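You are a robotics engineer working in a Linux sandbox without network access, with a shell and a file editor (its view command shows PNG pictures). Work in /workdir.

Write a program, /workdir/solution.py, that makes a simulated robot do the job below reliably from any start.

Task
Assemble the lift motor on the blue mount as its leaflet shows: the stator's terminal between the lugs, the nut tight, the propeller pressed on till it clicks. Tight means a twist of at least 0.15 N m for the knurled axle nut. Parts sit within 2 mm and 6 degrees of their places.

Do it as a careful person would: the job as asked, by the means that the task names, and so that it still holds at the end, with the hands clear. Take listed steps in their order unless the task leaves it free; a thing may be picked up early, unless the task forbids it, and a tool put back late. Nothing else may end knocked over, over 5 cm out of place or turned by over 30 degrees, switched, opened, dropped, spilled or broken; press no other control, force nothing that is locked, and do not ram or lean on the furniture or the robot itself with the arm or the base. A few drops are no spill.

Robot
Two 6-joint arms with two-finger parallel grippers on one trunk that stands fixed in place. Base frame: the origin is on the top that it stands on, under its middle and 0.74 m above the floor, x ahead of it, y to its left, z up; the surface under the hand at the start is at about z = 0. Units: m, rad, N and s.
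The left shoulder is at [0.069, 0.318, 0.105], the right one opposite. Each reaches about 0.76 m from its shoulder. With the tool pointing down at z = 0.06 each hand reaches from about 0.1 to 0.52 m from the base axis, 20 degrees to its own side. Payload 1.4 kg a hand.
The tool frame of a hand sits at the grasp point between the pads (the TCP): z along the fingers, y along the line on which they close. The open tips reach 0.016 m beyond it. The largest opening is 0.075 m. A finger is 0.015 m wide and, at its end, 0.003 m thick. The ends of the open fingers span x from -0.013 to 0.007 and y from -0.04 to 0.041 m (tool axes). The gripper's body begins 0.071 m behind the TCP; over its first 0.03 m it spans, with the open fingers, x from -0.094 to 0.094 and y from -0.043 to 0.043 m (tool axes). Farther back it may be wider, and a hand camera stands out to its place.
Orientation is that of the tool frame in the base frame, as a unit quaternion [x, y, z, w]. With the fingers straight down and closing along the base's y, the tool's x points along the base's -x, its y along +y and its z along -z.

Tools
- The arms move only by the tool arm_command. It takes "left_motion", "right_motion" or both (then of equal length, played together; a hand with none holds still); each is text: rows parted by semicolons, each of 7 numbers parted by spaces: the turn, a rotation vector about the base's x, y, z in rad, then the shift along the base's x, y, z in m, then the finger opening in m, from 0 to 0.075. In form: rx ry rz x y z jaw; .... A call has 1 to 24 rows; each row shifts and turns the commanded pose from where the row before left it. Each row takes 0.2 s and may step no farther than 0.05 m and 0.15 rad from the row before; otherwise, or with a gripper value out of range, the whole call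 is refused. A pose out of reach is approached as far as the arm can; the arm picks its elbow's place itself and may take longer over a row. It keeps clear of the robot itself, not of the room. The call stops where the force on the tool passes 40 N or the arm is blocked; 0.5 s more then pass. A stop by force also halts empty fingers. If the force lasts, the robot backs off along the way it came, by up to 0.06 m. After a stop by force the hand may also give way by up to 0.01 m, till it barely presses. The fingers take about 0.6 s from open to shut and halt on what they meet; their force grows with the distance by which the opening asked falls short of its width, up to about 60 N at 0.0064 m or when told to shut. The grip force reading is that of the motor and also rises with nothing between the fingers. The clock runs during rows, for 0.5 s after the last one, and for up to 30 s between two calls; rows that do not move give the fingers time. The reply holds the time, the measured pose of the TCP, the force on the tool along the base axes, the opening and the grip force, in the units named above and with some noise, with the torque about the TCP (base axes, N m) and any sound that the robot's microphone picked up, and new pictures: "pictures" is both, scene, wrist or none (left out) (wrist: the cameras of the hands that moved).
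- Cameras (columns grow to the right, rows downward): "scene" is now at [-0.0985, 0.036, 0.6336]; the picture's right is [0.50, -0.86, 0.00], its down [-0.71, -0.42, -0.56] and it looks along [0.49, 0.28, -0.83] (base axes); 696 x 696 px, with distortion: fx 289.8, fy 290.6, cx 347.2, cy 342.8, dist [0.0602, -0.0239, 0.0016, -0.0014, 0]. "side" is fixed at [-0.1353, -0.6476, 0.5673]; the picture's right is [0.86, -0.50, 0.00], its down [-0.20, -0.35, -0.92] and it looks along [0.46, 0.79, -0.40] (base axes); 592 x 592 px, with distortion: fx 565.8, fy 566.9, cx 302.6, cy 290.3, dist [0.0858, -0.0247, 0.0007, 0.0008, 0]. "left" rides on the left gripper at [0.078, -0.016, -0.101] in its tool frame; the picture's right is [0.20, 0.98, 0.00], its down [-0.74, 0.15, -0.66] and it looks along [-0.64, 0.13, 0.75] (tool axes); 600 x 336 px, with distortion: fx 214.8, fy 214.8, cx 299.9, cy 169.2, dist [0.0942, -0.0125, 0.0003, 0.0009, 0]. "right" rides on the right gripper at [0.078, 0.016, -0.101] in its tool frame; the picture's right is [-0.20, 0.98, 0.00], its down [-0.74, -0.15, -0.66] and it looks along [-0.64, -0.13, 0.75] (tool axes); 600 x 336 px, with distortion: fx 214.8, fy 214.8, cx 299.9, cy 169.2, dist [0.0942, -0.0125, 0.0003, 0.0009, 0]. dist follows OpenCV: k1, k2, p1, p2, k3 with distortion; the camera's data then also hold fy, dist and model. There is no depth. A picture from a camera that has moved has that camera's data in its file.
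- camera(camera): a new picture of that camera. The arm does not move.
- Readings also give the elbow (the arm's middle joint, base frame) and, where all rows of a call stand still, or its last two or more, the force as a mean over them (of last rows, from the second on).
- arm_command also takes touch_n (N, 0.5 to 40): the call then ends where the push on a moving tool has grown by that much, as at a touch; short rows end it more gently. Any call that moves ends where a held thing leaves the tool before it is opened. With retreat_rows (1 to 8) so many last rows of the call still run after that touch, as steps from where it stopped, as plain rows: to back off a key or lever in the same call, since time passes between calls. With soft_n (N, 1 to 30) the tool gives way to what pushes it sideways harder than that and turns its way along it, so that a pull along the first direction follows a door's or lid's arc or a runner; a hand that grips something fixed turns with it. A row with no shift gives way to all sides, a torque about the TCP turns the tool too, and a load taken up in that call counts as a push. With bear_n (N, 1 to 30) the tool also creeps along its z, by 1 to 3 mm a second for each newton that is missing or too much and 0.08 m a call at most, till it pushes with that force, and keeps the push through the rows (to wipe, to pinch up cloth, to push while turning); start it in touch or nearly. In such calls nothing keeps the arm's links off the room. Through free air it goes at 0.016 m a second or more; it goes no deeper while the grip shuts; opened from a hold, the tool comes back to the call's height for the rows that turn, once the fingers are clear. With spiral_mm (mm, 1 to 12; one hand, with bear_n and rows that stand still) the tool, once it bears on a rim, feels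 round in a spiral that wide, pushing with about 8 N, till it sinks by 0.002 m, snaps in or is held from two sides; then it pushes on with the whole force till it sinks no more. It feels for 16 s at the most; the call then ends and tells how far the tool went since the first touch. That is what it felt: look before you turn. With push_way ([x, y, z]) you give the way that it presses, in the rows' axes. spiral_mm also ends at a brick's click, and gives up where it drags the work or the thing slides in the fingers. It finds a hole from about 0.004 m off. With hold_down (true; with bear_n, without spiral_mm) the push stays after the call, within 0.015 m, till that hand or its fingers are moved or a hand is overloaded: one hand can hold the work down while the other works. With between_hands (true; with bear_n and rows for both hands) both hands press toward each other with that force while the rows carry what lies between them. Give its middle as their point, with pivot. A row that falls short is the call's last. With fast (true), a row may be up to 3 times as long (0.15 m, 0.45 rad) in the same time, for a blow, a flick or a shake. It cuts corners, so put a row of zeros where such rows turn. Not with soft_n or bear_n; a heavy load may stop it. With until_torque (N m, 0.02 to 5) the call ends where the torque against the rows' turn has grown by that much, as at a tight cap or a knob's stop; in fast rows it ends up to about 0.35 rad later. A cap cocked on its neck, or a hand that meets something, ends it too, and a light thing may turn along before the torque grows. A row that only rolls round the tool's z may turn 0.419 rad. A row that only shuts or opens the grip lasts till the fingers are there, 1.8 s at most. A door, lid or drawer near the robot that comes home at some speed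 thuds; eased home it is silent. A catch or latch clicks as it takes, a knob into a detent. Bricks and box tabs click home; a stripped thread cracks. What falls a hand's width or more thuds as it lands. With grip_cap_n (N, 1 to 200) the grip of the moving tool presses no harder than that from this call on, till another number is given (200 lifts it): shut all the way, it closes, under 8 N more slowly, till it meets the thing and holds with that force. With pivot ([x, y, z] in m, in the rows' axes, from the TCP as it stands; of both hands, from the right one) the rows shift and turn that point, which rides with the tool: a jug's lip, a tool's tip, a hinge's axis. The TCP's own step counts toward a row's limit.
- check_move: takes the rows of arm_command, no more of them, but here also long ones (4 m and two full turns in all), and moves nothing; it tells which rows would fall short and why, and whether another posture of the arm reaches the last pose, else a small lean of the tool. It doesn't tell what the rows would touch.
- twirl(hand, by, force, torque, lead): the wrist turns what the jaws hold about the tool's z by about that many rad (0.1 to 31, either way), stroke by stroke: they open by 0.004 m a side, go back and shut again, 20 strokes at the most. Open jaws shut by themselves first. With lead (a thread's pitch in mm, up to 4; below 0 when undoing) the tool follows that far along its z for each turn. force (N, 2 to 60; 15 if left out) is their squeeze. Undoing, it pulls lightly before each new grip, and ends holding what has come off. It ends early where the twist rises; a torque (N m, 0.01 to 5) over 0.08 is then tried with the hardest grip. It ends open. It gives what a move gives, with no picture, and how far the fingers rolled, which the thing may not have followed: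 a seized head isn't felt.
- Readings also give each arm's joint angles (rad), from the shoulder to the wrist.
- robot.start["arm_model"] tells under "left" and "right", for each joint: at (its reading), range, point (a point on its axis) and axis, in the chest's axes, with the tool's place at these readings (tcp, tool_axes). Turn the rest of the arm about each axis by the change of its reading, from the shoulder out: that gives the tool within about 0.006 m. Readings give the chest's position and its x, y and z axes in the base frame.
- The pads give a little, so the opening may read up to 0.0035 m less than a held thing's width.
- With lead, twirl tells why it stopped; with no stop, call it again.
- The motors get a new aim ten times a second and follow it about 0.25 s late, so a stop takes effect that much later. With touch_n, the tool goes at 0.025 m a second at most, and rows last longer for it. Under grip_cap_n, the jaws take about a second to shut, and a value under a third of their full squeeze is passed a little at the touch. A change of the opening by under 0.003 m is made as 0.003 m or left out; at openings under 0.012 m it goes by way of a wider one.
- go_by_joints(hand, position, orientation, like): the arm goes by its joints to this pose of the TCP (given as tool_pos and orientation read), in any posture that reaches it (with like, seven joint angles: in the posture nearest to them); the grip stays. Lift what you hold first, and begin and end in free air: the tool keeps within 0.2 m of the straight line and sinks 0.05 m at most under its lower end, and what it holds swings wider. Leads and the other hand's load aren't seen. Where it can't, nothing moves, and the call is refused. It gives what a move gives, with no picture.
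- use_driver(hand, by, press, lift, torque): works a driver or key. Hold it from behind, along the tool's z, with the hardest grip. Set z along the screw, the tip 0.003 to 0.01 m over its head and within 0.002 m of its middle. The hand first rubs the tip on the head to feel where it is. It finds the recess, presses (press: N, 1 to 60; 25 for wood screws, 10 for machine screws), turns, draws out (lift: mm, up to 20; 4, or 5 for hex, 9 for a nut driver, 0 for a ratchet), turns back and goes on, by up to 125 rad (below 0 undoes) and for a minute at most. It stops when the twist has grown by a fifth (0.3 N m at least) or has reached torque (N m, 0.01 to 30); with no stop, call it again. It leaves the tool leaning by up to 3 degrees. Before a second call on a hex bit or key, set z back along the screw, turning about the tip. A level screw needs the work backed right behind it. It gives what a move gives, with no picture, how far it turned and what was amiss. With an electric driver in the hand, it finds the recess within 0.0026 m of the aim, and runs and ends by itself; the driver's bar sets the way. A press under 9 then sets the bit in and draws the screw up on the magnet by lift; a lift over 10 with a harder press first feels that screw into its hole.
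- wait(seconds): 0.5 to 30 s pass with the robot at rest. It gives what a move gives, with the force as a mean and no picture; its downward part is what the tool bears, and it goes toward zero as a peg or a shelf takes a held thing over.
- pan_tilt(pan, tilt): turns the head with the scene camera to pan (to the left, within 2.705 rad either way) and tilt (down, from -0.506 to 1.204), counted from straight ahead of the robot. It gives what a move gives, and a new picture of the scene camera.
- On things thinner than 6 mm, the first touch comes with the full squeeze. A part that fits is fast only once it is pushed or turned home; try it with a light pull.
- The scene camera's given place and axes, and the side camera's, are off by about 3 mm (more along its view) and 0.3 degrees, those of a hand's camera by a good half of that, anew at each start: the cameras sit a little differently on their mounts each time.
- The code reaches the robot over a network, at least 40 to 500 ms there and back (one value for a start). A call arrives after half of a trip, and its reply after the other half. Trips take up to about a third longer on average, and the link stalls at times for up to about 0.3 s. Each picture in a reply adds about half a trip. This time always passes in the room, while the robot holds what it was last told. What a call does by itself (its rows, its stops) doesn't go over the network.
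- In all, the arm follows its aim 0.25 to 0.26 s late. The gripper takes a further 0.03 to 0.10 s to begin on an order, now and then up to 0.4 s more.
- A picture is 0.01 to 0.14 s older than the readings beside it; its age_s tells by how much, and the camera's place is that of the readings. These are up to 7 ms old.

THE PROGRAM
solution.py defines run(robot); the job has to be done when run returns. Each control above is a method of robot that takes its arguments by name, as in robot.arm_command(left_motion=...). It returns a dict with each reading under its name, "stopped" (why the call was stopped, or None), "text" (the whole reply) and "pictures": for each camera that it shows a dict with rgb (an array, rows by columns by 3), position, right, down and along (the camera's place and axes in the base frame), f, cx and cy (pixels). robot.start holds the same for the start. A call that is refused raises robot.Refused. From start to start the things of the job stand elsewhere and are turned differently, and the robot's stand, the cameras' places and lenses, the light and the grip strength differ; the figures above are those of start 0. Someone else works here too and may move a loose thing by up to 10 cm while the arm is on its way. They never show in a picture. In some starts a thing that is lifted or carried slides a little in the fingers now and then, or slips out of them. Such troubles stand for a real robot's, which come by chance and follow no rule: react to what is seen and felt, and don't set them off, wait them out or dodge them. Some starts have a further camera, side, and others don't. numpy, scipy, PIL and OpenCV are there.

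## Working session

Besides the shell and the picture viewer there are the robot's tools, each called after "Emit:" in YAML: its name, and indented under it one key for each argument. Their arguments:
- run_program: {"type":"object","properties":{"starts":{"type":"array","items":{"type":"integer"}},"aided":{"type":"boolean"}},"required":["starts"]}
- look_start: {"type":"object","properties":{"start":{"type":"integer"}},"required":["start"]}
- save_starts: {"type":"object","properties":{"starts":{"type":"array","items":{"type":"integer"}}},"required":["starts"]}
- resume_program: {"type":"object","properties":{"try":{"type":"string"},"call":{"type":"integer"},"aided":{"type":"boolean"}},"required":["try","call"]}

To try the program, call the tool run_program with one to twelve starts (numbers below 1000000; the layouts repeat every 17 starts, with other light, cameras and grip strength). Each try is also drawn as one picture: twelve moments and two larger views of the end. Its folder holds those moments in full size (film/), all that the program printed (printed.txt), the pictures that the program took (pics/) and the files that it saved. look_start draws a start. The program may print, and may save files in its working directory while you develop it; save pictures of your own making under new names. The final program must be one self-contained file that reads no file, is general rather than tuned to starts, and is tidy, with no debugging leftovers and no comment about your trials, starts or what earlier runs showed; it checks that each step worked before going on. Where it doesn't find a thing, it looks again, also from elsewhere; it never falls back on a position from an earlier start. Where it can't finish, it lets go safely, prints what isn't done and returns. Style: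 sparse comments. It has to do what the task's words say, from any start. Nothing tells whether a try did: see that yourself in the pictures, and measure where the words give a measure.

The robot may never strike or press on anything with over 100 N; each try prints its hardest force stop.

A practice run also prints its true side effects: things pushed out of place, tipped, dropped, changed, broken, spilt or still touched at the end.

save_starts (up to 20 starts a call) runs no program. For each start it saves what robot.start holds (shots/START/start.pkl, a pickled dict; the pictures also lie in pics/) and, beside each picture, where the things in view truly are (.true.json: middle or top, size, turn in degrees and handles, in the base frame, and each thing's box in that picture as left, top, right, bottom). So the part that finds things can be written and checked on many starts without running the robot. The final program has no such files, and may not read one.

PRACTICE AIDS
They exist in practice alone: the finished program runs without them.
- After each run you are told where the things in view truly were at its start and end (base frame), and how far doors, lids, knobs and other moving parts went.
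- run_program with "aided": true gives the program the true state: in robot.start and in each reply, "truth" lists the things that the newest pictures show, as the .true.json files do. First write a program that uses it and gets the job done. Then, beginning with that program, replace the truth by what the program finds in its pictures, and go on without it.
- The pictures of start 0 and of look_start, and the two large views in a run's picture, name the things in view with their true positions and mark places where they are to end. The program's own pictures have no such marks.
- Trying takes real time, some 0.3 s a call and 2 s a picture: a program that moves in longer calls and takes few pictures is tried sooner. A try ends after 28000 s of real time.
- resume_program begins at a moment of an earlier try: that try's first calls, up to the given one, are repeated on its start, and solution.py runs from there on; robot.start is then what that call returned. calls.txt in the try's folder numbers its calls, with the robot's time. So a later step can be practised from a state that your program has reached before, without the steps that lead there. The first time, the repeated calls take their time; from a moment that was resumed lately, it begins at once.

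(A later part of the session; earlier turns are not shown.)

```bash
cd /workdir; wc -l dev/*.py; cat dev/mk.sh dev/final.sh; ls
```

```text
    55 dev/ba.py
    38 dev/base0.py
    62 dev/base1.py
    48 dev/dbg.py
    18 dev/e1.py
    10 dev/e10.py
    10 dev/e11.py
     9 dev/e12.py
    44 dev/e13.py
    24 dev/e2.py
    16 dev/e3.py
    41 dev/e4.py
    88 dev/e5.py
   118 dev/e6.py
    15 dev/e7.py
    32 dev/e8.py
    35 dev/e9.py
    32 dev/kin.py
    28 dev/lib.py
    13 dev/mont.py
   177 dev/p1_core.py
   222 dev/p2_arm.py
   150 dev/p3_vis.py
    29 dev/p4_cal.py
   158 dev/p5_part.py
   103 dev/p6_spot.py
   112 dev/p7_plan.py
   622 dev/p8_job.py
    13 dev/plot.py
    21 dev/rv.py
    16 dev/summ.py
    27 dev/vis0.py
    95 dev/x6.py
  2481 total
#!/bin/sh
cd /workdir/dev; cat p[0-9]*.py dbg.py "$@" > ../solution.py; python -m py_compile ../solution.py; rm -rf ../__pycache__
#!/bin/sh
cd /workdir/dev; cat p[0-9]*.py | grep -vE '^\s*note\(|# debug$|view\.debug' > ../solution.py; python -m py_compile ../solution.py; rm -rf ../__pycache__; awk 'length>120{print FILENAME": "FNR" long"}' ../solution.py; wc -l ../solution.py
dev
pics
runs
shots
solution.py
start0
```

```bash
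cd /workdir/dev; cat p1_core.py p2_arm.py
```

```text
"""Assemble the lift motor: bearing, spacer, bearing, stator, bell, nut, propeller."""
import functools
from contextlib import suppress

import cv2
import numpy as np
from scipy.ndimage import map_coordinates, uniform_filter1d
from scipy.optimize import least_squares
from scipy.spatial.transform import Rotation

UP = np.array([0.0, 0.0, 1.0])
DOWN = np.diag([-1.0, 1.0, -1.0])
OPEN = 0.075
norm = np.linalg.norm
# A finger's corners in tool axes, with y counted outward from its pad.
FINGER = np.array([(x, y, z) for z, back, thick in ((0.0165, -0.004, 0.003), (-0.015, -0.022, 0.010),
                                                    (-0.052, -0.042, 0.027), (-0.075, -0.06, 0.027))
                   for x in (0.0075, back) for y in (0, thick)])
# The underside of the gripper's body, and the camera.
HAND = np.array([(x, y, -0.071) for x in np.linspace(-0.094, 0.02, 5) for y in (-0.043, 0, 0.043)]
                + [(x, y, z) for x, z in ((0.06, -0.09), (0.094, -0.085), (0.11, -0.105)) for y in (-0.035, 0, 0.035)])


class Mishap(Exception):
    """Something went wrong that is worth another try."""


class Trouble(Exception):
    """The job can't go on."""


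def rot(vector):
    return cv2.Rodrigues(np.asarray(vector, float))[0]


def rotvec(matrix):
    return Rotation.from_matrix(matrix).as_rotvec()


def wrap(angle, period=2 * np.pi):
    return (angle + period / 2) % period - period / 2


def flat(angle):
    return np.stack([np.cos(angle), np.sin(angle), 0 * angle], -1)


def bearing_of(vector):
    return np.arctan2(vector[1], vector[0])


def attitude(heading, pitch):
    """Tool axes: the camera faces `heading` and the fingers lean that way by `pitch`."""
    return rot(heading * UP) @ rot([0, -pitch, 0]) @ DOWN


def heading_of(R):
    return bearing_of(np.cross(R[:, 1], UP))


def tilted(axis):
    """The least turn that takes the vertical to this axis."""
    return rot(np.cross(UP, axis) / np.sinc(np.arccos(min(axis[2], 1.0)) / np.pi))


def fingers(gap):
    return [(FINGER + [0, gap / 2, 0]) * [1, side, 1] for side in (1, -1)]


def hand_points(gap):
    return np.concatenate([HAND] + [np.linspace(finger[:-4], finger[4:], 4).reshape(-1, 3) for finger in fingers(gap)])


def sample(image, uv):
    if image.ndim == 3:
        return np.stack([sample(layer, uv) for layer in np.moveaxis(image, 2, 0)], -1)
    return map_coordinates(image, [uv[..., 1], uv[..., 0]], order=1, mode="nearest")


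def blur(image, sigma):
    return cv2.GaussianBlur(image, (0, 0), sigma)


class Chain:
    """Kinematics of one arm."""

    def __init__(self, start, side):
        model = start["arm_model"][side]
        self.used = [i for i, axis in enumerate(model["axis"]) if norm(axis) > 0.5]
        chest = np.array(start["chest position"])
        self.at = np.array(model["at"])[self.used]
        self.limits = np.array(model["range"])[self.used]
        self.points = np.array(model["point"])[self.used] + chest
        axes = np.array(model["axis"])[self.used]
        self.axes = axes / norm(axes, axis=1)[:, None]
        self.tcp = np.array(model["tcp"]) + chest
        self.tool = Rotation.from_matrix(np.array(model["tool_axes"]).T).as_matrix()

    def links(self, q):
        R, t, axes, points = np.eye(3), np.zeros(3), [], []
        for axis, point, angle in zip(self.axes, self.points, q - self.at):
            axes.append(R @ axis)
            points.append(R @ point + t)
            R = R @ rot(axis * angle)
            t = points[-1] - R @ point
        return R @ self.tcp + t, R @ self.tool, np.array(axes), np.array(points)

    def pose(self, q):
        return self.links(q)[:2]

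    def jacobian(self, q, point=None):
        p, _, axes, points = self.links(q)
        return np.vstack([np.cross(axes, (p if point is None else point) - points).T, axes.T])

    def solve(self, p, R, q):
        for _ in range(30):
            here, turned, axes, points = self.links(q)
            miss = np.r_[p - here, rotvec(R @ turned.T)]
            if np.abs(miss).max() < 3e-5:
                return q
            J = np.vstack([np.cross(axes, here - points).T, axes.T])
            step = np.linalg.solve(J.T @ J + 1e-5 * np.eye(6), J.T @ miss)
            q = q + step * min(1.0, 0.5 / np.abs(step).max())
        return None

    def loads(self, q):
        """Rough gravity torque on each joint, in N m."""
        p, _, axes, points = self.links(q)
        masses = [(2, 1.4, (points[1] + points[2]) / 2), (3, 1.0, (points[2] + 2 * points[3]) / 3),
                  (5, 0.9, (points[5] + p) / 2 + (points[5] - p) * 0.4)]
        torque = np.zeros(6)
        for n, mass, centre in masses:
            torque[:n] += (np.cross(centre - points[:n], -9.81 * mass * UP) * axes[:n]).sum(1)
        return torque


class View:
    """A picture and the camera that took it."""

    def __init__(self, picture):
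        self.rgb = picture["rgb"]
        self.t = np.array(picture["position"], float)
        axes = np.array([picture["right"], picture["down"], picture["along"]]).T
        self.R = Rotation.from_matrix(axes).as_matrix()
        self.K = np.array([[picture["f"], 0, picture["cx"]],
                           [0, picture.get("fy", picture["f"]), picture["cy"]], [0, 0, 1]])
        self.dist = np.array(picture.get("dist", np.zeros(5)), float)
        self.hidden = np.zeros(self.rgb.shape[:2], np.float32)
        self.cache = {}

    def project(self, points):
        local = (np.asarray(points) - self.t) @ self.R
        depth = np.maximum(local[..., 2], 1e-3)
        x, y = local[..., 0] / depth, local[..., 1] / depth
        r2 = np.minimum(x * x + y * y, 3.0)
        k1, k2, p1, p2, k3 = self.dist
        gain = 1 + r2 * (k1 + r2 * (k2 + r2 * k3))
        u = x * gain + 2 * p1 * x * y + p2 * (r2 + 2 * x * x)
        v = y * gain + p1 * (r2 + 2 * y * y) + 2 * p2 * x * y
        return np.stack([u * self.K[0, 0] + self.K[0, 2], v * self.K[1, 1] + self.K[1, 2]], -1)

    def rays(self, uv):
        plain = cv2.undistortPoints(np.array(uv, float).reshape(-1, 1, 2), self.K, self.dist).reshape(-1, 2)
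        return np.c_[plain, np.ones(len(plain))] @ self.R.T

    def ground(self, uv, z):
        rays = self.rays(uv)
        return self.t + rays * ((z - self.t[2]) / np.minimum(rays[:, 2:], -1e-3))

    def shows(self, uv, margin=4):
        height, width = self.rgb.shape[:2]
        return ((uv[..., 0] > margin) & (uv[..., 0] < width - 1 - margin) & (uv[..., 1] > margin)
                & (uv[..., 1] < height - 1 - margin) & (sample(self.hidden, uv) < 0.5))

    def hide(self, points):
        """Mark the outline of a convex body as hiding what lies behind it."""
        cv2.fillConvexPoly(self.hidden, cv2.convexHull(self.project(points).round().astype(np.int32)), 1.0)


class Arm:
    """One arm. Poses are true ones: the readings plus errors learnt from views of the mount."""
    # Six joint offsets, the sag of three joints under load, and a shift of the whole arm.
    ERROR_SPREAD = np.array([0.04] * 6 + [0.002, 0.003, 0.008] + [0.004, 0.004, 0.001])
    STIFFNESS = np.array([80, 80, 80, 10, 10, 10])
    # The offset of the commanded pose, each joint's bias, and the share by which its friction is off.
    DRIVE_SPREAD = np.repeat([0.002, 0.004, 0.003, 0.15], [3, 3, 6, 6])
    DRIVE_DRIFT = np.repeat([0.0002, 0, 0.0007, 0.003], [3, 3, 6, 6])
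    SCATTER = np.array([0.004, 0.006, 0.007, 0.005, 0.004, 0.008])

    def __init__(self, robot, side):
        self.robot, self.side = robot, side
        self.chain = Chain(robot.start, side)
        self.base = self.chain.points[0] * [1, 1, 0]
        self.read(robot.start)
        self.jaw = OPEN
        self.command = self.q
        self.bias, self.friction = np.zeros(6), np.ones(6)
        self.doubt = np.diag(self.DRIVE_SPREAD ** 2)
        self.errors = np.zeros(12)
        self.sightings = []
        self.lens_shift = np.zeros(3)
        self.middle = 0.0
        self.heard = ""
        view = View(robot.start["pictures"][side])
        self.lens_R = self.chain.tool.T @ view.R
        self.lens_t = self.chain.tool.T @ (view.t - self.reading("tool_pos"))
        self.lens_readings = [self.lens_t]

    def reading(self, name):
        return np.array(self.reply[f"{self.side}_{name}"])

    def read(self, reply):
        self.reply = reply
        self.q = self.reading("joint angles")[self.chain.used]

    @property
    def gap(self):
        return float(self.reading("finger_gap"))

    def bent(self, q):
        return q + self.errors[:6] + np.r_[0, self.errors[6:9], 0, 0] * self.chain.loads(q)

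    def pose(self, q=None):
        p, R = self.chain.pose(self.bent(self.q if q is None else q))
        return p + self.errors[9:], R

    def eye(self, q=None):
        p, R = self.pose(q)
        return p + R @ (self.lens_t + self.lens_shift), R @ self.lens_R

    def tool(self, view):
        """The tool's pose that goes with a view's."""
        R = view.R @ self.lens_R.T
        return view.t - R @ (self.lens_t + self.lens_shift), R

    def learn(self, view, point, weight):
        """Fit the errors to one more view. `weight` tells how well its pose is known, taken about `point`."""
        self.sightings.append((view.q, view.t, view.R, point, weight))

        def residuals(errors):
            self.errors, misses = errors, []
            for q, t, R, pivot, weight in self.sightings:
                eye, axes = self.eye(q)
                turn = axes @ R.T
                misses.append(weight @ np.r_[eye + turn @ (pivot - t) - pivot, rotvec(turn)])
            return np.concatenate(misses)

        self.errors = refine(residuals, self.errors, np.zeros(12), self.ERROR_SPREAD, 1.0, robust=False)[0]

    def outward(self, p):
        return bearing_of(p - self.base)

    def solve(self, p, R, seed=None):
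        """Motor angles for a true pose, or None if it is out of reach."""
        if seed is None:
            seed = self.chain.at.copy()
            seed[0] += self.chain.axes[0, 2] * wrap(self.outward(p) - self.outward(self.chain.tcp))
            seed[5] = self.chain.axes[5, 2] * wrap(heading_of(R) - self.outward(p))
        true = self.chain.solve(p - self.errors[9:], R, seed)
        if true is None:
            return None
        q = true - (self.bent(true) - true)
        return q if self.slack(q) > 0 else None

    def slack(self, q):
        low, high = self.chain.limits.T
        return min((q - low).min() - 0.05, (high - q).min() - 0.05, q[2] - 0.25)

    def lean(self, p, R, seed=None):
        """Like solve, but lets the fingers lean outward as far as it takes."""
        axis = np.cross(flat(self.outward(p)), UP)
        for angle in np.arange(0, 1.0, 0.04):
            q = self.solve(p, rot(axis * angle) @ R, seed)
            if q is not None:
                return q
        raise Mishap(f"the {self.side} arm can't reach {p.round(3)}")

    def band(self, q):
        """How far each joint trails its command through friction."""
        shoulder = 0.004 + 0.0025 * abs(self.chain.loads(q)[1])
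        return self.friction * [0.005, shoulder, 0.017, 0.012, 0.0098, 0.012]

    def adapt(self, lead, moved):
        """Kalman filter on where the joints that moved have come to rest."""
        to_joints, trail = np.linalg.inv(self.chain.jacobian(self.q)), lead * self.band(self.q)
        H = np.c_[to_joints, np.eye(6), np.diag(trail)][moved]
        gain = self.doubt @ H.T @ np.linalg.inv(H @ self.doubt @ H.T + np.diag(self.SCATTER[moved] ** 2))
        change = gain @ np.clip(self.command - self.q - self.bias - trail, -0.025, 0.025)[moved]
        self.doubt += np.diag(self.DRIVE_DRIFT ** 2) - gain @ H @ self.doubt
        self.command = self.command - to_joints @ change[:6]
        self.bias += change[6:12]
        self.friction *= 1 + change[12:]

    def send(self, commands, **options):
        rows = []
        p0, R0 = self.chain.pose(self.command)
        for command in commands:
            p1, R1 = self.chain.pose(command)
            turn, shift = rotvec(R1 @ R0.T), p1 - p0
            n = int(max(norm(turn) / 0.148, norm(shift) / 0.049)) + 1
            rows += [" ".join(f"{v:.6f}" for v in [*turn / n, *shift / n, self.jaw])] * n
            p0, R0 = p1, R1
        for i in range(0, len(rows), 24):
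            self.read(self.robot.arm_command(**{self.side + "_motion": "; ".join(rows[i:i + 24])}, **options))
            self.heard += str(self.reply.get("heard", ""))
            if self.reply["stopped"] or "out of reach" in self.reply["text"]:
                self.command = self.q
                self.doubt[:6] = self.doubt[:, :6] = 0
                self.doubt[:6, :6] = np.diag(self.DRIVE_SPREAD[:6] ** 2)
                return False
        self.command = commands[-1]
        return True

    def follow(self, path, rest=1, free=True, **options):
        """Run through motor angles, leading each joint by its friction."""
        start = last = self.q
        lead = np.clip((self.command - start - self.bias) / self.band(start), -1, 1)
        commands = []
        for q in path:
            lead = np.where(np.abs(q - last) > 4e-4, np.sign(q - last), lead * 0.5)
            commands.append(q + self.bias + lead * self.band(q))
            last = q
        done = self.send(commands + commands[-1:] * rest, **options)
        if done and free and rest and np.abs(last - self.q).max() < 0.05:
            self.adapt(lead, (np.abs(lead) == 1) & (lead * (self.q - start) > -0.002))
        return done

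    def line(self, p, R, step, twist):
        """Motor angles along a path that curves round the arm's base."""
        p0, R0 = self.pose()
        a0, a1 = self.outward(p0), self.outward(p)
        r0, r1 = norm((p0 - self.base)[:2]), norm((p - self.base)[:2])
        rolls, tilts = [], []
        for angle, axes in ((a0, R0), (a1, R)):
            heading = heading_of(axes)
            rolls.append(wrap(heading - angle))
            tilts.append(rotvec(rot(-heading * UP) @ axes @ DOWN))
        swing = wrap(a1 - a0)
        length = norm([swing * (r0 + r1) / 2, r1 - r0, p[2] - p0[2]])
        turn = abs(swing + rolls[1] - rolls[0]) + norm(tilts[1] - tilts[0])
        n = int(max(length / step, turn / twist)) + 1
        path, q = [], self.q
        for s in np.arange(1, n + 1) / n:
            angle = a0 + s * swing
            point = self.base + flat(angle) * (r0 + s * (r1 - r0)) + UP * (p0[2] + s * (p[2] - p0[2]))
            heading = angle + rolls[0] + s * (rolls[1] - rolls[0])
            q = self.lean(point, rot(heading * UP) @ rot(tilts[0] + s * (tilts[1] - tilts[0])) @ DOWN, q)
            path.append(q)
        return path

    def move(self, p, R, step=0.03, twist=0.13, **options):
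        return self.follow(self.line(np.asarray(p, float), R, step, twist), **options)

    def levers(self, point):
        """How far a point of the tool moves for each joint's turn."""
        return self.chain.jacobian(self.bent(self.q), point - self.errors[9:])[:3]

    def shifted(self, point, shift, joints):
        q = self.q.copy()
        q[joints] += np.linalg.solve(self.levers(point)[:len(joints), joints], shift[:len(joints)])
        return q

    def nudge(self, point, shift):
        """Shift a point of the tool a little, with few joints: the wrist's are the finest."""
        return self.follow([self.shifted(point, shift, [3, 4] if abs(shift[2]) < 0.002 else [1, 3, 4])], rest=2)

    def wiggle(self, rise):
        """Rise in small circles, so that what the hand holds comes loose from what it sits on."""
        turns, point = np.arange(1, 23) / 6, self.pose()[0]
        helix = flat(2 * np.pi * turns) * 0.002 + np.outer(turns / turns[-1], UP * rise)
        return self.follow([self.shifted(point, shift, [1, 3, 4]) for shift in helix], free=False)

    def press(self, point, force):
        """Push straight down at a point of the tool."""
        give = -self.levers(point)[2] / self.STIFFNESS
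        return self.follow([self.q + give * f for f in np.linspace(max(force - 6, 1), force, 3)], rest=2, free=False)

    def relax(self):
        self.send([self.q + self.bias] * 2)

    def grip(self, opening):
        self.jaw = float(np.clip(opening, 0, OPEN))
        self.send([self.command] * 2)

    def look(self):
        view = View(self.robot.camera(camera=self.side)["pictures"][self.side])
        p, R = self.chain.pose(self.q)
        self.lens_readings.append(R.T @ (view.t - p))
        R = view.R @ self.lens_R.T
        self.q = view.q = self.chain.solve(view.t - R @ np.median(self.lens_readings, axis=0), R, self.q)
        return self.mask(view)

    def mask(self, view):
        view.t, view.R = self.lens_t + self.lens_shift, self.lens_R
        palm = np.array([(x, y, z) for x in (0.01, -0.05) for y in (-0.045, 0.045) for z in (-0.06, -0.1)])
        for body in fingers(self.gap) + [palm]:
            view.hide(body)
        view.t, view.R = self.eye(view.q)
        return view
```

```bash
cd /workdir/dev; cat p8_job.py
```

```text
class Job:
    PARKED = {"left": 0.95, "right": -0.35}

    def __init__(self, robot):
        self.robot = robot
        self.arms = self.left, self.right = Arm(robot, "left"), Arm(robot, "right")
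        reach = np.min([norm(BENCH - arm.base[:2], axis=-1) for arm in self.arms], 0)
        self.allowed = (reach > 0.08) & (reach < 0.56) & (BENCH[..., 0] > 0.03)
        self.arm, self.mount = self.left, None
        self.done, self.things, self.pegs = [], {}, []
        self.held = self.taken = self.heading = self.last_seen = None
        self.clicked = self.felt = False
        self.tries, self.random = 0, np.random.default_rng(0)

    @property
    def step(self):
        return STEPS[len(self.done)]

    @property
    def stack_top(self):
        return max([Mount.TIP] + [step.top for step in self.done])

    @property
    def unsure(self):
        """Whether only a touch can tell how deep the held part sits in the fingers."""
        return self.step.shape.plain and not self.felt

    # Moving

    def check_hold(self):
        if self.held and self.arm.gap < 2 * self.step.shape.radius - 0.007:
            self.last_seen, self.held = self.held.moved(*self.arm.pose()), None
            raise Mishap("it slipped out of the fingers")

    def move(self, arm, p, R, **options):
        smooth = arm.move(p, R, **options)
        self.check_hold()
        if norm(arm.pose()[0] - p) > (0.03 if smooth else 0.012) and options.get("rest", 1):
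            raise Mishap(f"something held up the {arm.side} arm")

    def foot(self):
        """The middle of the held part's underside, in tool axes."""
        return self.held.top - self.held.axis * self.step.shape.height

    def cruising_height(self, arm):
        if self.held and arm is self.arm:
            return self.stack_top + 0.016 + max(self.foot()[2], 0.014)
        return self.stack_top + 0.045

    def rise(self, arm):
        p, R = arm.pose()
        if p[2] < self.cruising_height(arm) - 0.007:
            self.move(arm, np.r_[p[:2], self.cruising_height(arm)], R, step=0.015)

    def travel(self, arm, p, R):
        """Up, across and down."""
        height = self.cruising_height(arm)
        if norm((arm.pose()[0] - p)[:2]) > 0.02:
            self.rise(arm)
            if p[2] < height - 0.007:
                self.move(arm, np.r_[p[:2], height], R)
        self.move(arm, p, R, rest=2)

    def park(self, arm, angle=None):
        angle = self.PARKED[arm.side] if angle is None else angle
        if arm is self.left:
            # A wall stands to the left of the work.
            room = max(self.robot.start["left_tool_pos"][1], self.mount.centre[1] + 0.42 if self.mount else 0)
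            angle = min(angle, np.arcsin(np.clip((room - arm.base[1]) / 0.27, 0, 1)))
        p = arm.base + flat(angle) * 0.27 + UP * 0.15
        if norm(arm.pose()[0] - p) > 0.03:
            self.travel(arm, p, attitude(angle, 0.08))

    def use(self, arm):
        self.park(self.right if arm is self.left else self.left)
        self.arm = arm
        if not arm.sightings:
            self.calibrate(arm)

    def planner(self, arm, target):
        obstacles = list(self.pegs)
        for shape in {step.shape for step in STEPS[len(self.done) + 1:]}:
            for place in self.things.get(shape, []):
                obstacles += footprint(shape, place)
        obstacles = [one for one in obstacles if norm(one[:2] - target.top[:2]) > 0.015]
        return Planner(arm, self.mount, self.done, obstacles, lambda: 0.4 * self.tries * self.random.random())

    # Looking

    def hide_stack(self, view):
        ring = flat(np.linspace(0, 6, 16))
        for step in self.done:
            rim = self.mount.centre + ring * (step.shape.radius + 0.002)
            view.hide(np.r_[rim + UP * step.seat, rim + UP * step.top])
        return view

    def scene(self):
        view = View(self.robot.camera(camera="scene")["pictures"]["scene"])
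        cube = np.array([(x, y, z) for x in (-1, 1) for y in (-1, 1) for z in (-1, 1)]) * 0.028
        for arm in self.arms:
            p, R, _, joints = arm.chain.links(arm.q)
            view.hide(p + hand_points(arm.gap) @ R.T)
            for one, other in zip(joints, joints[1:]):
                view.hide(np.r_[one + cube, other + cube])
        self.hide_stack(view)
        for step in STEPS[len(self.done) + 1:]:
            places = [place for score, place in spot(view, step.shape, self.allowed) if score > step.score]
            if places:
                self.things[step.shape] = places
        return view

    def overviews(self):
        """Pictures of the bench, each with less in the way or from somewhere else."""
        yield self.scene()
        for arm in self.arms:
            self.park(arm)
        yield self.scene()
        self.park(self.left, -0.6)
        yield self.scene()
        self.park(self.left)
        for pan in (-0.2, 0.45):
            self.robot.pan_tilt(pan=pan, tilt=1.0)
            yield self.scene()
        for arm, angles in ((self.left, (0.9, 0.1, -0.7)), (self.right, (0.9, 0.2))):
            for angle in angles:
                self.park(self.right if arm is self.left else self.left)
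                self.park(arm, angle)
                yield self.hide_stack(arm.look())

    def find_mount(self):
        best = 0.55
        for count, view in enumerate(self.overviews()):
            score, mount = spot_mount(view, self.allowed)
            note("mount", score, mount and mount.centre, mount and mount.yaw)
            if score > best:
                best, self.mount = score, mount
            if best > 0.78 or self.mount and count > 1:
                return
        raise Trouble("the blue mount isn't in sight")

    def calibrate(self, arm):
        """Learn the arm's errors from views of the mount."""
        outward, views = arm.outward(self.mount.centre), []
        arm.jaw = OPEN
        for roll, pitch in ((0, 0.05), (1.2, 0.1), (-1.2, 0.1), (0, 0.3), (0.6, 0.15), (-0.6, 0.15)):
            p = self.mount.centre + flat(outward + roll) * 0.015 + UP * (self.stack_top + 0.052)
            self.travel(arm, p, attitude(outward + roll, pitch))
            views.append(arm.look())
            if len(views) < 4:
                continue
            seat_camera(arm, views)
            arm.sightings, arm.errors = [], np.zeros(12)
            for view in views:
                doubt = (0.005, 0.02) if arm.sightings else (0.015, 0.08)
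                if self.mount.track(arm.mask(view), *doubt):
                    arm.learn(view, self.mount.tip, view.weight)
            note("cal", arm.side, [v.support for v in views], arm.errors, arm.lens_shift)
            if len(arm.sightings) >= 4:
                return
        if len(arm.sightings) < 2:
            arm.sightings = []
            raise Mishap(f"the {arm.side} hand's camera doesn't make out the mount")

    def sight(self):
        """A hand view whose pose is measured against the mount."""
        view = self.arm.look()
        if not (self.mount.track(view, 0.004, 0.015) or self.mount.track(self.arm.mask(view), 0.01, 0.05)):
            raise Mishap("the mount isn't in sight")
        return view

    def by_reach(self, point):
        able = [arm for arm in self.arms if norm(self.mount.centre - arm.base) < 0.49]
        if not able:
            raise Trouble("the mount is out of reach")
        return sorted(able, key=lambda arm: norm(point - arm.base))

    def inspect(self, guess):
        """Look for the part round a place, with a hand camera from a safe height."""
        step, arm = self.step, self.by_reach(guess.top)[0]
        for rolls in (ROLLS[::2], np.array([1.0, 1.4]), np.array([-1.0, -1.4])):
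            pose = self.planner(arm, guess).vantage(guess.top, self.stack_top + 0.045, rolls)
            if pose is None:
                continue
            self.use(arm)
            arm.jaw = OPEN
            self.travel(arm, *pose)
            view = self.hide_stack(arm.look())
            near = self.allowed & (norm(BENCH - guess.top[:2], axis=-1) < 0.16)
            for score, place in spot(view, step.shape, near)[:3]:
                found, share = step.shape.fit(view, place, [0.01, 0.01, 0.006], step.shape.tilt, 12)
                note("inspect", score, share, found.top, found.way, true(step.shape, found))
                if score > step.score - 0.1 and share > step.share * 0.8:
                    break
            else:
                return None
            if step.shape is NUT:
                return self.triangulate(view, found)
            if step.shape is not STATOR or found.way is not None:
                return found
            guess = found
        return None

    def triangulate(self, view, found):
        """The nut's outline hardly tells its distance: roll the wrist and cross the lines of sight."""
        arm, lines = self.arm, [(view.t, found.top)]
        for roll in (0.8, -0.8):
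            q = np.r_[view.q[:5], np.clip(view.q[5] + roll, -1.9, 1.9)]
            arm.follow(np.linspace(arm.q, q, 13)[1:], rest=2)
            other = self.hide_stack(arm.look())
            seen, share = NUT.fit(other, found, [0.01, 0.01, 0.003], NUT.tilt, 14)
            if share > self.step.share * 0.8:
                lines.append((other.t, seen.top))
        if len(lines) < 2:
            return None
        across = [np.eye(3) - np.outer(top - eye, top - eye) / norm(top - eye) ** 2 for eye, top in lines]
        top = np.linalg.solve(sum(across), sum(part @ eye for part, (eye, _) in zip(across, lines)))
        note("tri", len(lines), top)
        return Place(top) if norm(top - found.top) < 0.022 else None

    def guesses(self):
        """Where the part may be: the likely places of each overview, and the doubtful ones last."""
        step, doubtful = self.step, []
        for view in self.overviews():
            for score, place in spot(view, step.shape, self.allowed):
                if score > step.score:
                    yield place
                elif score > step.score - 0.14:
                    doubtful.append((score, place))
        yield from [place for _, place in sorted(doubtful, key=lambda pair: -pair[0])[:8]]

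    def find(self):
        found, tried = self.last_seen and self.inspect(self.last_seen), []
        if found:
            return found
        for guess in self.guesses():
            if all(norm((guess.top - top)[:2]) > 0.02 for top in tried):
                tried.append(guess.top)
                found = self.inspect(guess)
                if found:
                    return found
        raise Mishap("it isn't in sight")

    def over_axle(self, place):
        return norm((place.top - self.mount.centre)[:2]) < 0.006

    def on_axle(self, view, guess):
        """The part as it sits on the axle, or None."""
        shape, best = self.step.shape, (None, self.step.share * 0.6)
        if self.step.top < Mount.TIP:
            rim = self.mount.centre + flat(np.linspace(0, 6, 12)) * 0.0045
            view.hide(np.r_[rim + UP * self.step.top, rim + UP * Mount.TIP])
        for rise in (0, 0.008, 0.018):
            top = self.mount.centre + UP * (guess.top[2] + rise)
            found, share = shape.fit(view, Place(top, UP, guess.way), [0.0003, 0.0003, 0.005], 0.01, 4)
            note("axle", share, found.top - self.mount.centre, found.way, true(shape, found))
            if share > best[1] + 0.1 * bool(best[0]) and norm((found.top - top)[:2]) < 0.002:
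                best = (found, share)
        return best[0]

    def measure(self, guess, reach):
        """The part under the open hand, and the TCP as the same picture has it."""
        step, shape, arm = self.step, self.step.shape, self.arm
        if self.over_axle(guess):
            view = self.sight()
            found = self.on_axle(view, guess)
            if found is None:
                raise Mishap("it isn't on the axle")
            return found, arm.tool(view)[0]
        view = arm.look()
        found, share = shape.fit(view, guess, [0.01, 0.01, 0.0003 if shape is NUT else 0.008], shape.tilt, reach)
        note("measure", share, found.top, found.axis[:2], found.way, true(shape, found))
        if share < step.share:
            raise Mishap("it isn't where it was")
        return found, arm.pose(view.q)[0]

    def regard(self, view):
        """Bring the held part's place in the fingers up to date."""
        self.check_hold()
        shape, (p, R) = self.step.shape, self.arm.tool(view)
        guess, fits = self.held.moved(p, R), []
        spreads = ([0.002, 0.001, 0.0001 if self.felt else 0.0007], [0.005, 0.002, 0.005])
        if shape.plain:
            spreads = ([0.001, 0.0002 if shape is SPACER else 0.001, 0.0001], [0.001, 0.0005, 0.005])
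        for spread, tilt, reach in zip(spreads, (0.01 if shape.plain else 0.02, 0.15), (3, 14)):
            fits.append(shape.fit(view, guess, R @ np.diag(spread) ** 2 @ R.T, tilt, reach))
        slid = fits[1][1] > fits[0][1] + 0.2 and norm(fits[1][0].top - fits[0][0].top) > 0.0015
        note(" held", fits[0][1], fits[0][0].within(p, R).top, fits[0][0].within(p, R).axis[:2], fits[1][1], fits[1][0].within(p, R).top, "SLID" * int(slid))
        found, share = fits[int(slid)]
        if share > 0.15:
            self.held = found.within(p, R)
            self.felt &= not slid
        if shape is BEARING:
            self.arm.middle = self.held.top[1]

    # Handling

    def settle(self, found, R, lift, slack, reach=8):
        """Set the open fingers `lift` above their hold on the part. Returns its place, the TCP and the miss."""
        arm = self.arm
        for count in range(6):
            found, p = self.measure(found, 8 if count else reach)
            self.last_seen = found
            miss = self.step.grasp(found, R) + found.axis * lift - p
            note(" miss", miss)
            if norm(miss[:2]) < slack * (1 + count / 4) and abs(miss[2]) < (0.008 if lift else 0.002 + count / 3000):
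                return found, p, miss
            if norm(miss) > 0.006:
                self.move(arm, arm.pose()[0] + miss, R, step=0.01, rest=2)
            else:
                arm.nudge(arm.pose()[0], miss)
        raise Mishap("the fingers don't get round it")

    def straddle(self, guess, R):
        """Bring the open fingers down round the part. Returns its place, also in tool axes."""
        step, arm = self.step, self.arm
        arm.jaw, lift = step.opening, step.depth + 0.012
        self.travel(arm, step.grasp(guess, R) + guess.axis * lift, R)
        found, _, miss = self.settle(guess, R, lift, 0.003, 18)
        R = tilted(found.axis) @ tilted(guess.axis).T @ R
        self.move(arm, arm.pose()[0] + miss - found.axis * lift, R, step=0.01, rest=2)
        found, p, _ = self.settle(found, R, 0, 0.0015)
        return found, found.within(p, arm.pose()[1])

    def grips(self):
        return abs(self.arm.gap - 2 * self.step.shape.radius + 0.0015) < 0.0027

    def take(self, found):
        step, shape = self.step, self.step.shape
        self.last_seen = found
        for arm in self.by_reach(found.top):
            plan = self.planner(arm, found).transfer(step, found)
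            if plan:
                break
        else:
            raise Mishap("neither hand reaches it")
        self.use(arm)
        R, self.heading = plan
        found, held = self.straddle(found, R)
        arm.grip(0)
        note("grip", arm.gap)
        if not self.grips():
            raise Mishap("the fingers didn't close on it")
        held.top[1] = arm.middle
        self.held, self.felt = held, self.over_axle(found)
        if not self.over_axle(found):
            self.taken = found, heading_of(R)
        if shape in (BEARING, SPACER):
            self.pegs.append([*found.top[:2], 0.007, 0.024])
        self.regard(arm.look())

    def lift(self):
        arm, found = self.arm, self.last_seen
        if self.step.shape in (BEARING, SPACER):
            # Pulled straight off its peg, it can take the light board along.
            arm.wiggle(0.012)
        p, R = arm.pose()
        if self.step.shape is PROPELLER and not self.over_axle(found):
            # A blade may lie under the mount's flange.
            offset = (found.top - self.mount.centre) * [1, 1, 0]
            away = offset - found.way * np.clip(offset @ found.way, -0.14, 0.14)
            if norm(away) < 0.06:
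                p = p + UP * 0.006
                self.move(arm, p, R, step=0.004)
                p = p + away * (0.068 / norm(away) - 1)
                self.move(arm, p, R, step=0.01)
        self.move(arm, p + UP * 0.02, R, step=0.007, rest=0)

    def upright(self):
        """The tool's axes that hold the part upright and turned as the leaflet shows."""
        R = attitude(self.heading, 0)
        R = tilted(R @ self.held.axis).T @ R
        return R if self.held.way is None else rot(UP * self.misturn(R @ self.held.way)) @ R

    def misturn(self, way):
        return wrap(self.mount.yaw + np.pi - bearing_of(way), np.pi if self.step.shape is PROPELLER else 2 * np.pi)

    def gauge(self):
        """The held part's foot from the mount's middle, and how far the arm's own figure for it is off."""
        view = self.sight()
        self.regard(view)
        p, R = self.arm.tool(view)
        foot = p + R @ self.foot()
        note(" foot", view.support, foot - self.mount.centre, (R @ self.held.axis)[:2], true(self.step.shape, Place(foot)))
        return foot - self.mount.centre, foot - self.foot_point()

    def foot_point(self):
        p, R = self.arm.pose()
        return p + R @ self.foot()

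    def carry(self, foot, **options):
        R = self.upright()
        self.move(self.arm, self.mount.centre + foot - R @ self.foot(), R, rest=2, **options)

    def aim(self, height, slack, aside=0.0):
        """Bring the held part over the axle, allowing for the arc on which the shoulder will lower it."""
        arm, fine = self.arm, slack < 0.001
        for count in range(9):
            foot, error = self.gauge()
            miss = UP * height + arm.pose()[1][:, 1] * aside - foot
            miss[2] *= not -0.0055 < miss[2] < 0.0045
            arc = arm.levers(self.foot_point())[:, 1]
            miss += fine * (arc / arc[2] - UP) * (foot[2] + miss[2] - self.step.entry)
            askew = norm(rotvec(self.upright() @ arm.pose()[1].T) * [1, 1, 1.7 * (self.held.way is not None)])
            if fine and askew > 0.06 and count < 3 or norm(miss[:2]) > 0.006 or abs(miss[2]) > 0.01:
                self.carry(foot + miss - error, step=0.01)
            elif norm(miss) > slack * (1 + count / 10):
                arm.nudge(self.foot_point(), miss)
            else:
                return error
        raise Mishap("it doesn't come to rest over the axle")

    def sink(self, level, depth):
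        """Lower the held part by the shoulder alone, till it is `depth` below `level` or stands on something."""
        arm = self.arm
        start, height = arm.q, self.foot_point()[2]
        for target in level - np.arange(0.003, depth + 0.012, 0.004):
            goal = arm.q.copy()
            goal[1] = start[1] + (target - height) / arm.levers(self.foot_point())[2, 1]
            arm.follow(np.linspace(arm.q, goal, 3)[1:], free=False)
            note(" enter", self.foot_point() - self.mount.centre - UP * level, arm.reading("ft_force") / 1000)
            if not level - depth < self.foot_point()[2] < target + 0.009:
                return

    def enter(self, error):
        """Lower the part onto its guide. Tells whether that took it."""
        step, arm, start = self.step, self.arm, self.arm.q
        enough = 0.012 if self.unsure else min(0.006, 0.7 * (step.entry - step.release))
        self.sink(step.entry - error[2], enough)
        depth = step.entry - self.gauge()[0][2]
        if depth > enough * 0.7 and not self.unsure:
            return True
        if step.entry == Mount.TIP or self.tries:
            # It stands on the axle's end, which tells how far from the camera it really is.
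            ray = self.held.top - arm.lens_t - arm.lens_shift
            self.held.top += ray * (depth - 0.0007) / (arm.pose()[1] @ ray)[2]
            self.felt = True
        arm.follow([start], rest=2, free=False)
        return False

    def place(self):
        step, arm = self.step, self.arm
        R, clear, arm.heard = self.upright(), self.stack_top + 0.016, ""
        self.travel(arm, self.mount.centre + UP * clear - R @ self.foot(), R)
        error = self.gauge()[1]
        for count in range(5):
            if self.unsure:
                self.enter(self.aim(step.entry + 0.013, 0.0015, aside=0.004))
            elif not count and step.entry < self.stack_top:
                error = self.aim(clear, 0.003)
            if not count:
                self.carry(UP * (step.entry + 0.0075) - error, step=0.008)
            error = self.aim(step.entry + 0.007, 0.0007)
            if not self.unsure and self.enter(error):
                break
        else:
            raise Mishap("it doesn't go onto the axle")
        for extra in (0, 0.005, 0.01):
            if self.foot_point()[2] + error[2] < step.release + 0.002:
                break
            self.carry(UP * (step.release - extra) - error, step=0.006, free=False)
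            note(" lower", self.foot_point() + error - self.mount.centre, arm.reading("ft_force") / 1000)
        if step.shape is PROPELLER:
            self.click()
        self.let_go()

    def click(self):
        arm = self.arm
        for force in (14, 20, 26, 32):
            arm.press(self.foot_point(), force)
            note(" press", self.foot_point() - self.mount.centre, arm.reading("ft_force") / 1000, arm.heard)
            self.check_hold()
            self.clicked = "snap" in arm.heard or "click" in arm.heard
            if self.clicked:
                return
        arm.relax()
        raise Mishap("it doesn't click")

    def release(self):
        arm, opening = self.arm, 2 * self.step.shape.radius + 0.014
        arm.relax()
        arm.grip(opening)
        if arm.gap < opening - 0.005:
            # The fingers press on something round them: ease off, or it would hold the hand.
            arm.grip(arm.gap - 0.003)

    def let_go(self):
        self.last_seen, self.held = self.held.moved(*self.arm.pose()), None
        self.release()
        p, R = self.arm.pose()
        self.move(self.arm, np.r_[p[:2], max(self.stack_top, self.last_seen.top[2]) + 0.04], R, step=0.012)

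    def put_back(self):
        """Set the held part down where it was taken, or beside its peg."""
        taken, self.heading = self.taken
        foot = taken.top - UP * self.step.shape.height
        if self.step.shape in (BEARING, SPACER):
            foot += flat(bearing_of(self.mount.centre - foot)) * 0.025
        R = attitude(self.heading, 0)
        R = tilted(R @ self.held.axis).T @ R
        self.travel(self.arm, foot + UP * 0.008 - R @ self.foot(), R)
        self.sink(foot[2], 0.02)
        self.let_go()

    def tighten(self, nut):
        """Screw the nut down stroke by stroke, until it has stood the twist twice in a row."""
        step, arm, swing, stops = self.step, self.left, 1.1, 0
        self.use(arm)
        R = attitude(arm.outward(nut.top) + swing, 0)
        nut = self.straddle(nut, R)[0]
        for _ in range(32):
            low = nut.top[2] < step.top + 0.003
            arm.grip(0)
            if not self.grips():
                raise Mishap("the fingers didn't close on it")
            p, turned = arm.pose()
            arm.move(p - UP * 0.0005, rot(-2 * swing * UP) @ turned, twist=0.04 if low else 0.13, free=False,
                     until_torque=0.22)
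            stops = stops + 1 if low and "torque" in str(arm.reply["stopped"]) else 0
            note("stroke", nut.top - self.mount.centre, arm.q[5], arm.reading("moment")[2], arm.reading("ft_force") / 1000, stops)
            self.release()
            if stops > 1:
                return self.rise(arm)
            self.move(arm, p, R, rest=2)
            nut = self.settle(nut, R, 0, 0.003)[0]
        raise Mishap("it doesn't come tight")

    def examine(self):
        """The part on the axle, or None if it isn't there."""
        step, seen = self.step, self.last_seen
        if not seen or norm((seen.top - self.mount.centre)[:2]) > 0.012:
            return None
        arm, sighted = self.arm, False
        above = self.mount.centre + UP * max(self.cruising_height(arm), step.top + 0.04)
        for count, roll in enumerate((0, 0, 0.8, -0.8)):
            if count or norm((arm.pose()[0] - above)[:2]) > 0.02:
                heading = arm.outward(above) + roll
                self.travel(arm, above - flat(arm.outward(above)) * 0.01 * count, attitude(heading, 0.1))
            with suppress(Mishap):
                found, sighted = self.on_axle(self.sight(), Place(UP * step.top, UP, seen.way)), True
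                if found:
                    return found
        if not sighted:
            raise Mishap("the mount isn't in sight")
        return None

    def fit(self):
        """Work on the present step, from wherever it was left, until the part is seen in its place."""
        step = self.step
        if self.held and self.tries % 3 == 2:
            self.put_back()
        for _ in range(3):
            if not self.held:
                found = self.examine()
                if found and step.shape is NUT and found.top[2] < step.release + NUT.height + 0.002:
                    return self.tighten(found)
                if found and (self.clicked if step.shape is PROPELLER else found.top[2] < step.top + 0.003):
                    if found.way is None or abs(self.misturn(found.way)) < 0.08:
                        return
                self.take(found or self.find())
                if self.clicked:
                    self.carry(self.foot_point() - self.mount.centre, free=False)
                    self.let_go()
                    continue
                self.lift()
            self.place()
        raise Mishap("it doesn't sit in its place")

    def recover(self):
        self.arm.relax()
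        with suppress(Mishap):
            self.check_hold()
        if not self.held and self.arm.gap < self.step.opening - 0.004:
            self.arm.grip(self.step.opening)
        self.rise(self.arm)

    def assemble(self):
        self.find_mount()
        for arm in self.by_reach(self.mount.centre):
            with suppress(Mishap):
                self.use(arm)
        for step in STEPS:
            self.last_seen = None
            for self.tries in range(7):
                try:
                    note("==", step.shape.name, self.tries)
                    if self.tries:
                        self.recover()
                    self.fit()
                    break
                except Mishap as mishap:
                    note("MISHAP", mishap)
                    reason = mishap
            else:
                raise Trouble(f"{step.shape.name}: {reason}")
            self.done.append(step)

    def withdraw(self):
        """Leave the hands empty and clear of the work."""
        with suppress(Mishap, self.robot.Refused):
            if self.held:
                self.put_back()
        for arm in self.arms:
            with suppress(Mishap, self.robot.Refused):
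                if self.held and arm is self.arm:
                    self.let_go()
                self.park(arm)


def run(robot):
    robot = Spy(robot)  # debug
    job = Job(robot)
    JOB[:] = [job]  # debug
    try:
        job.assemble()
        print("The lift motor is assembled.")
    except (Trouble, Mishap, robot.Refused) as trouble:
        print(f"Not done: {', '.join(step.shape.name for step in STEPS[len(job.done):])} ({trouble}).")
    finally:  # debug
        dump(robot)  # debug
    job.withdraw()
```

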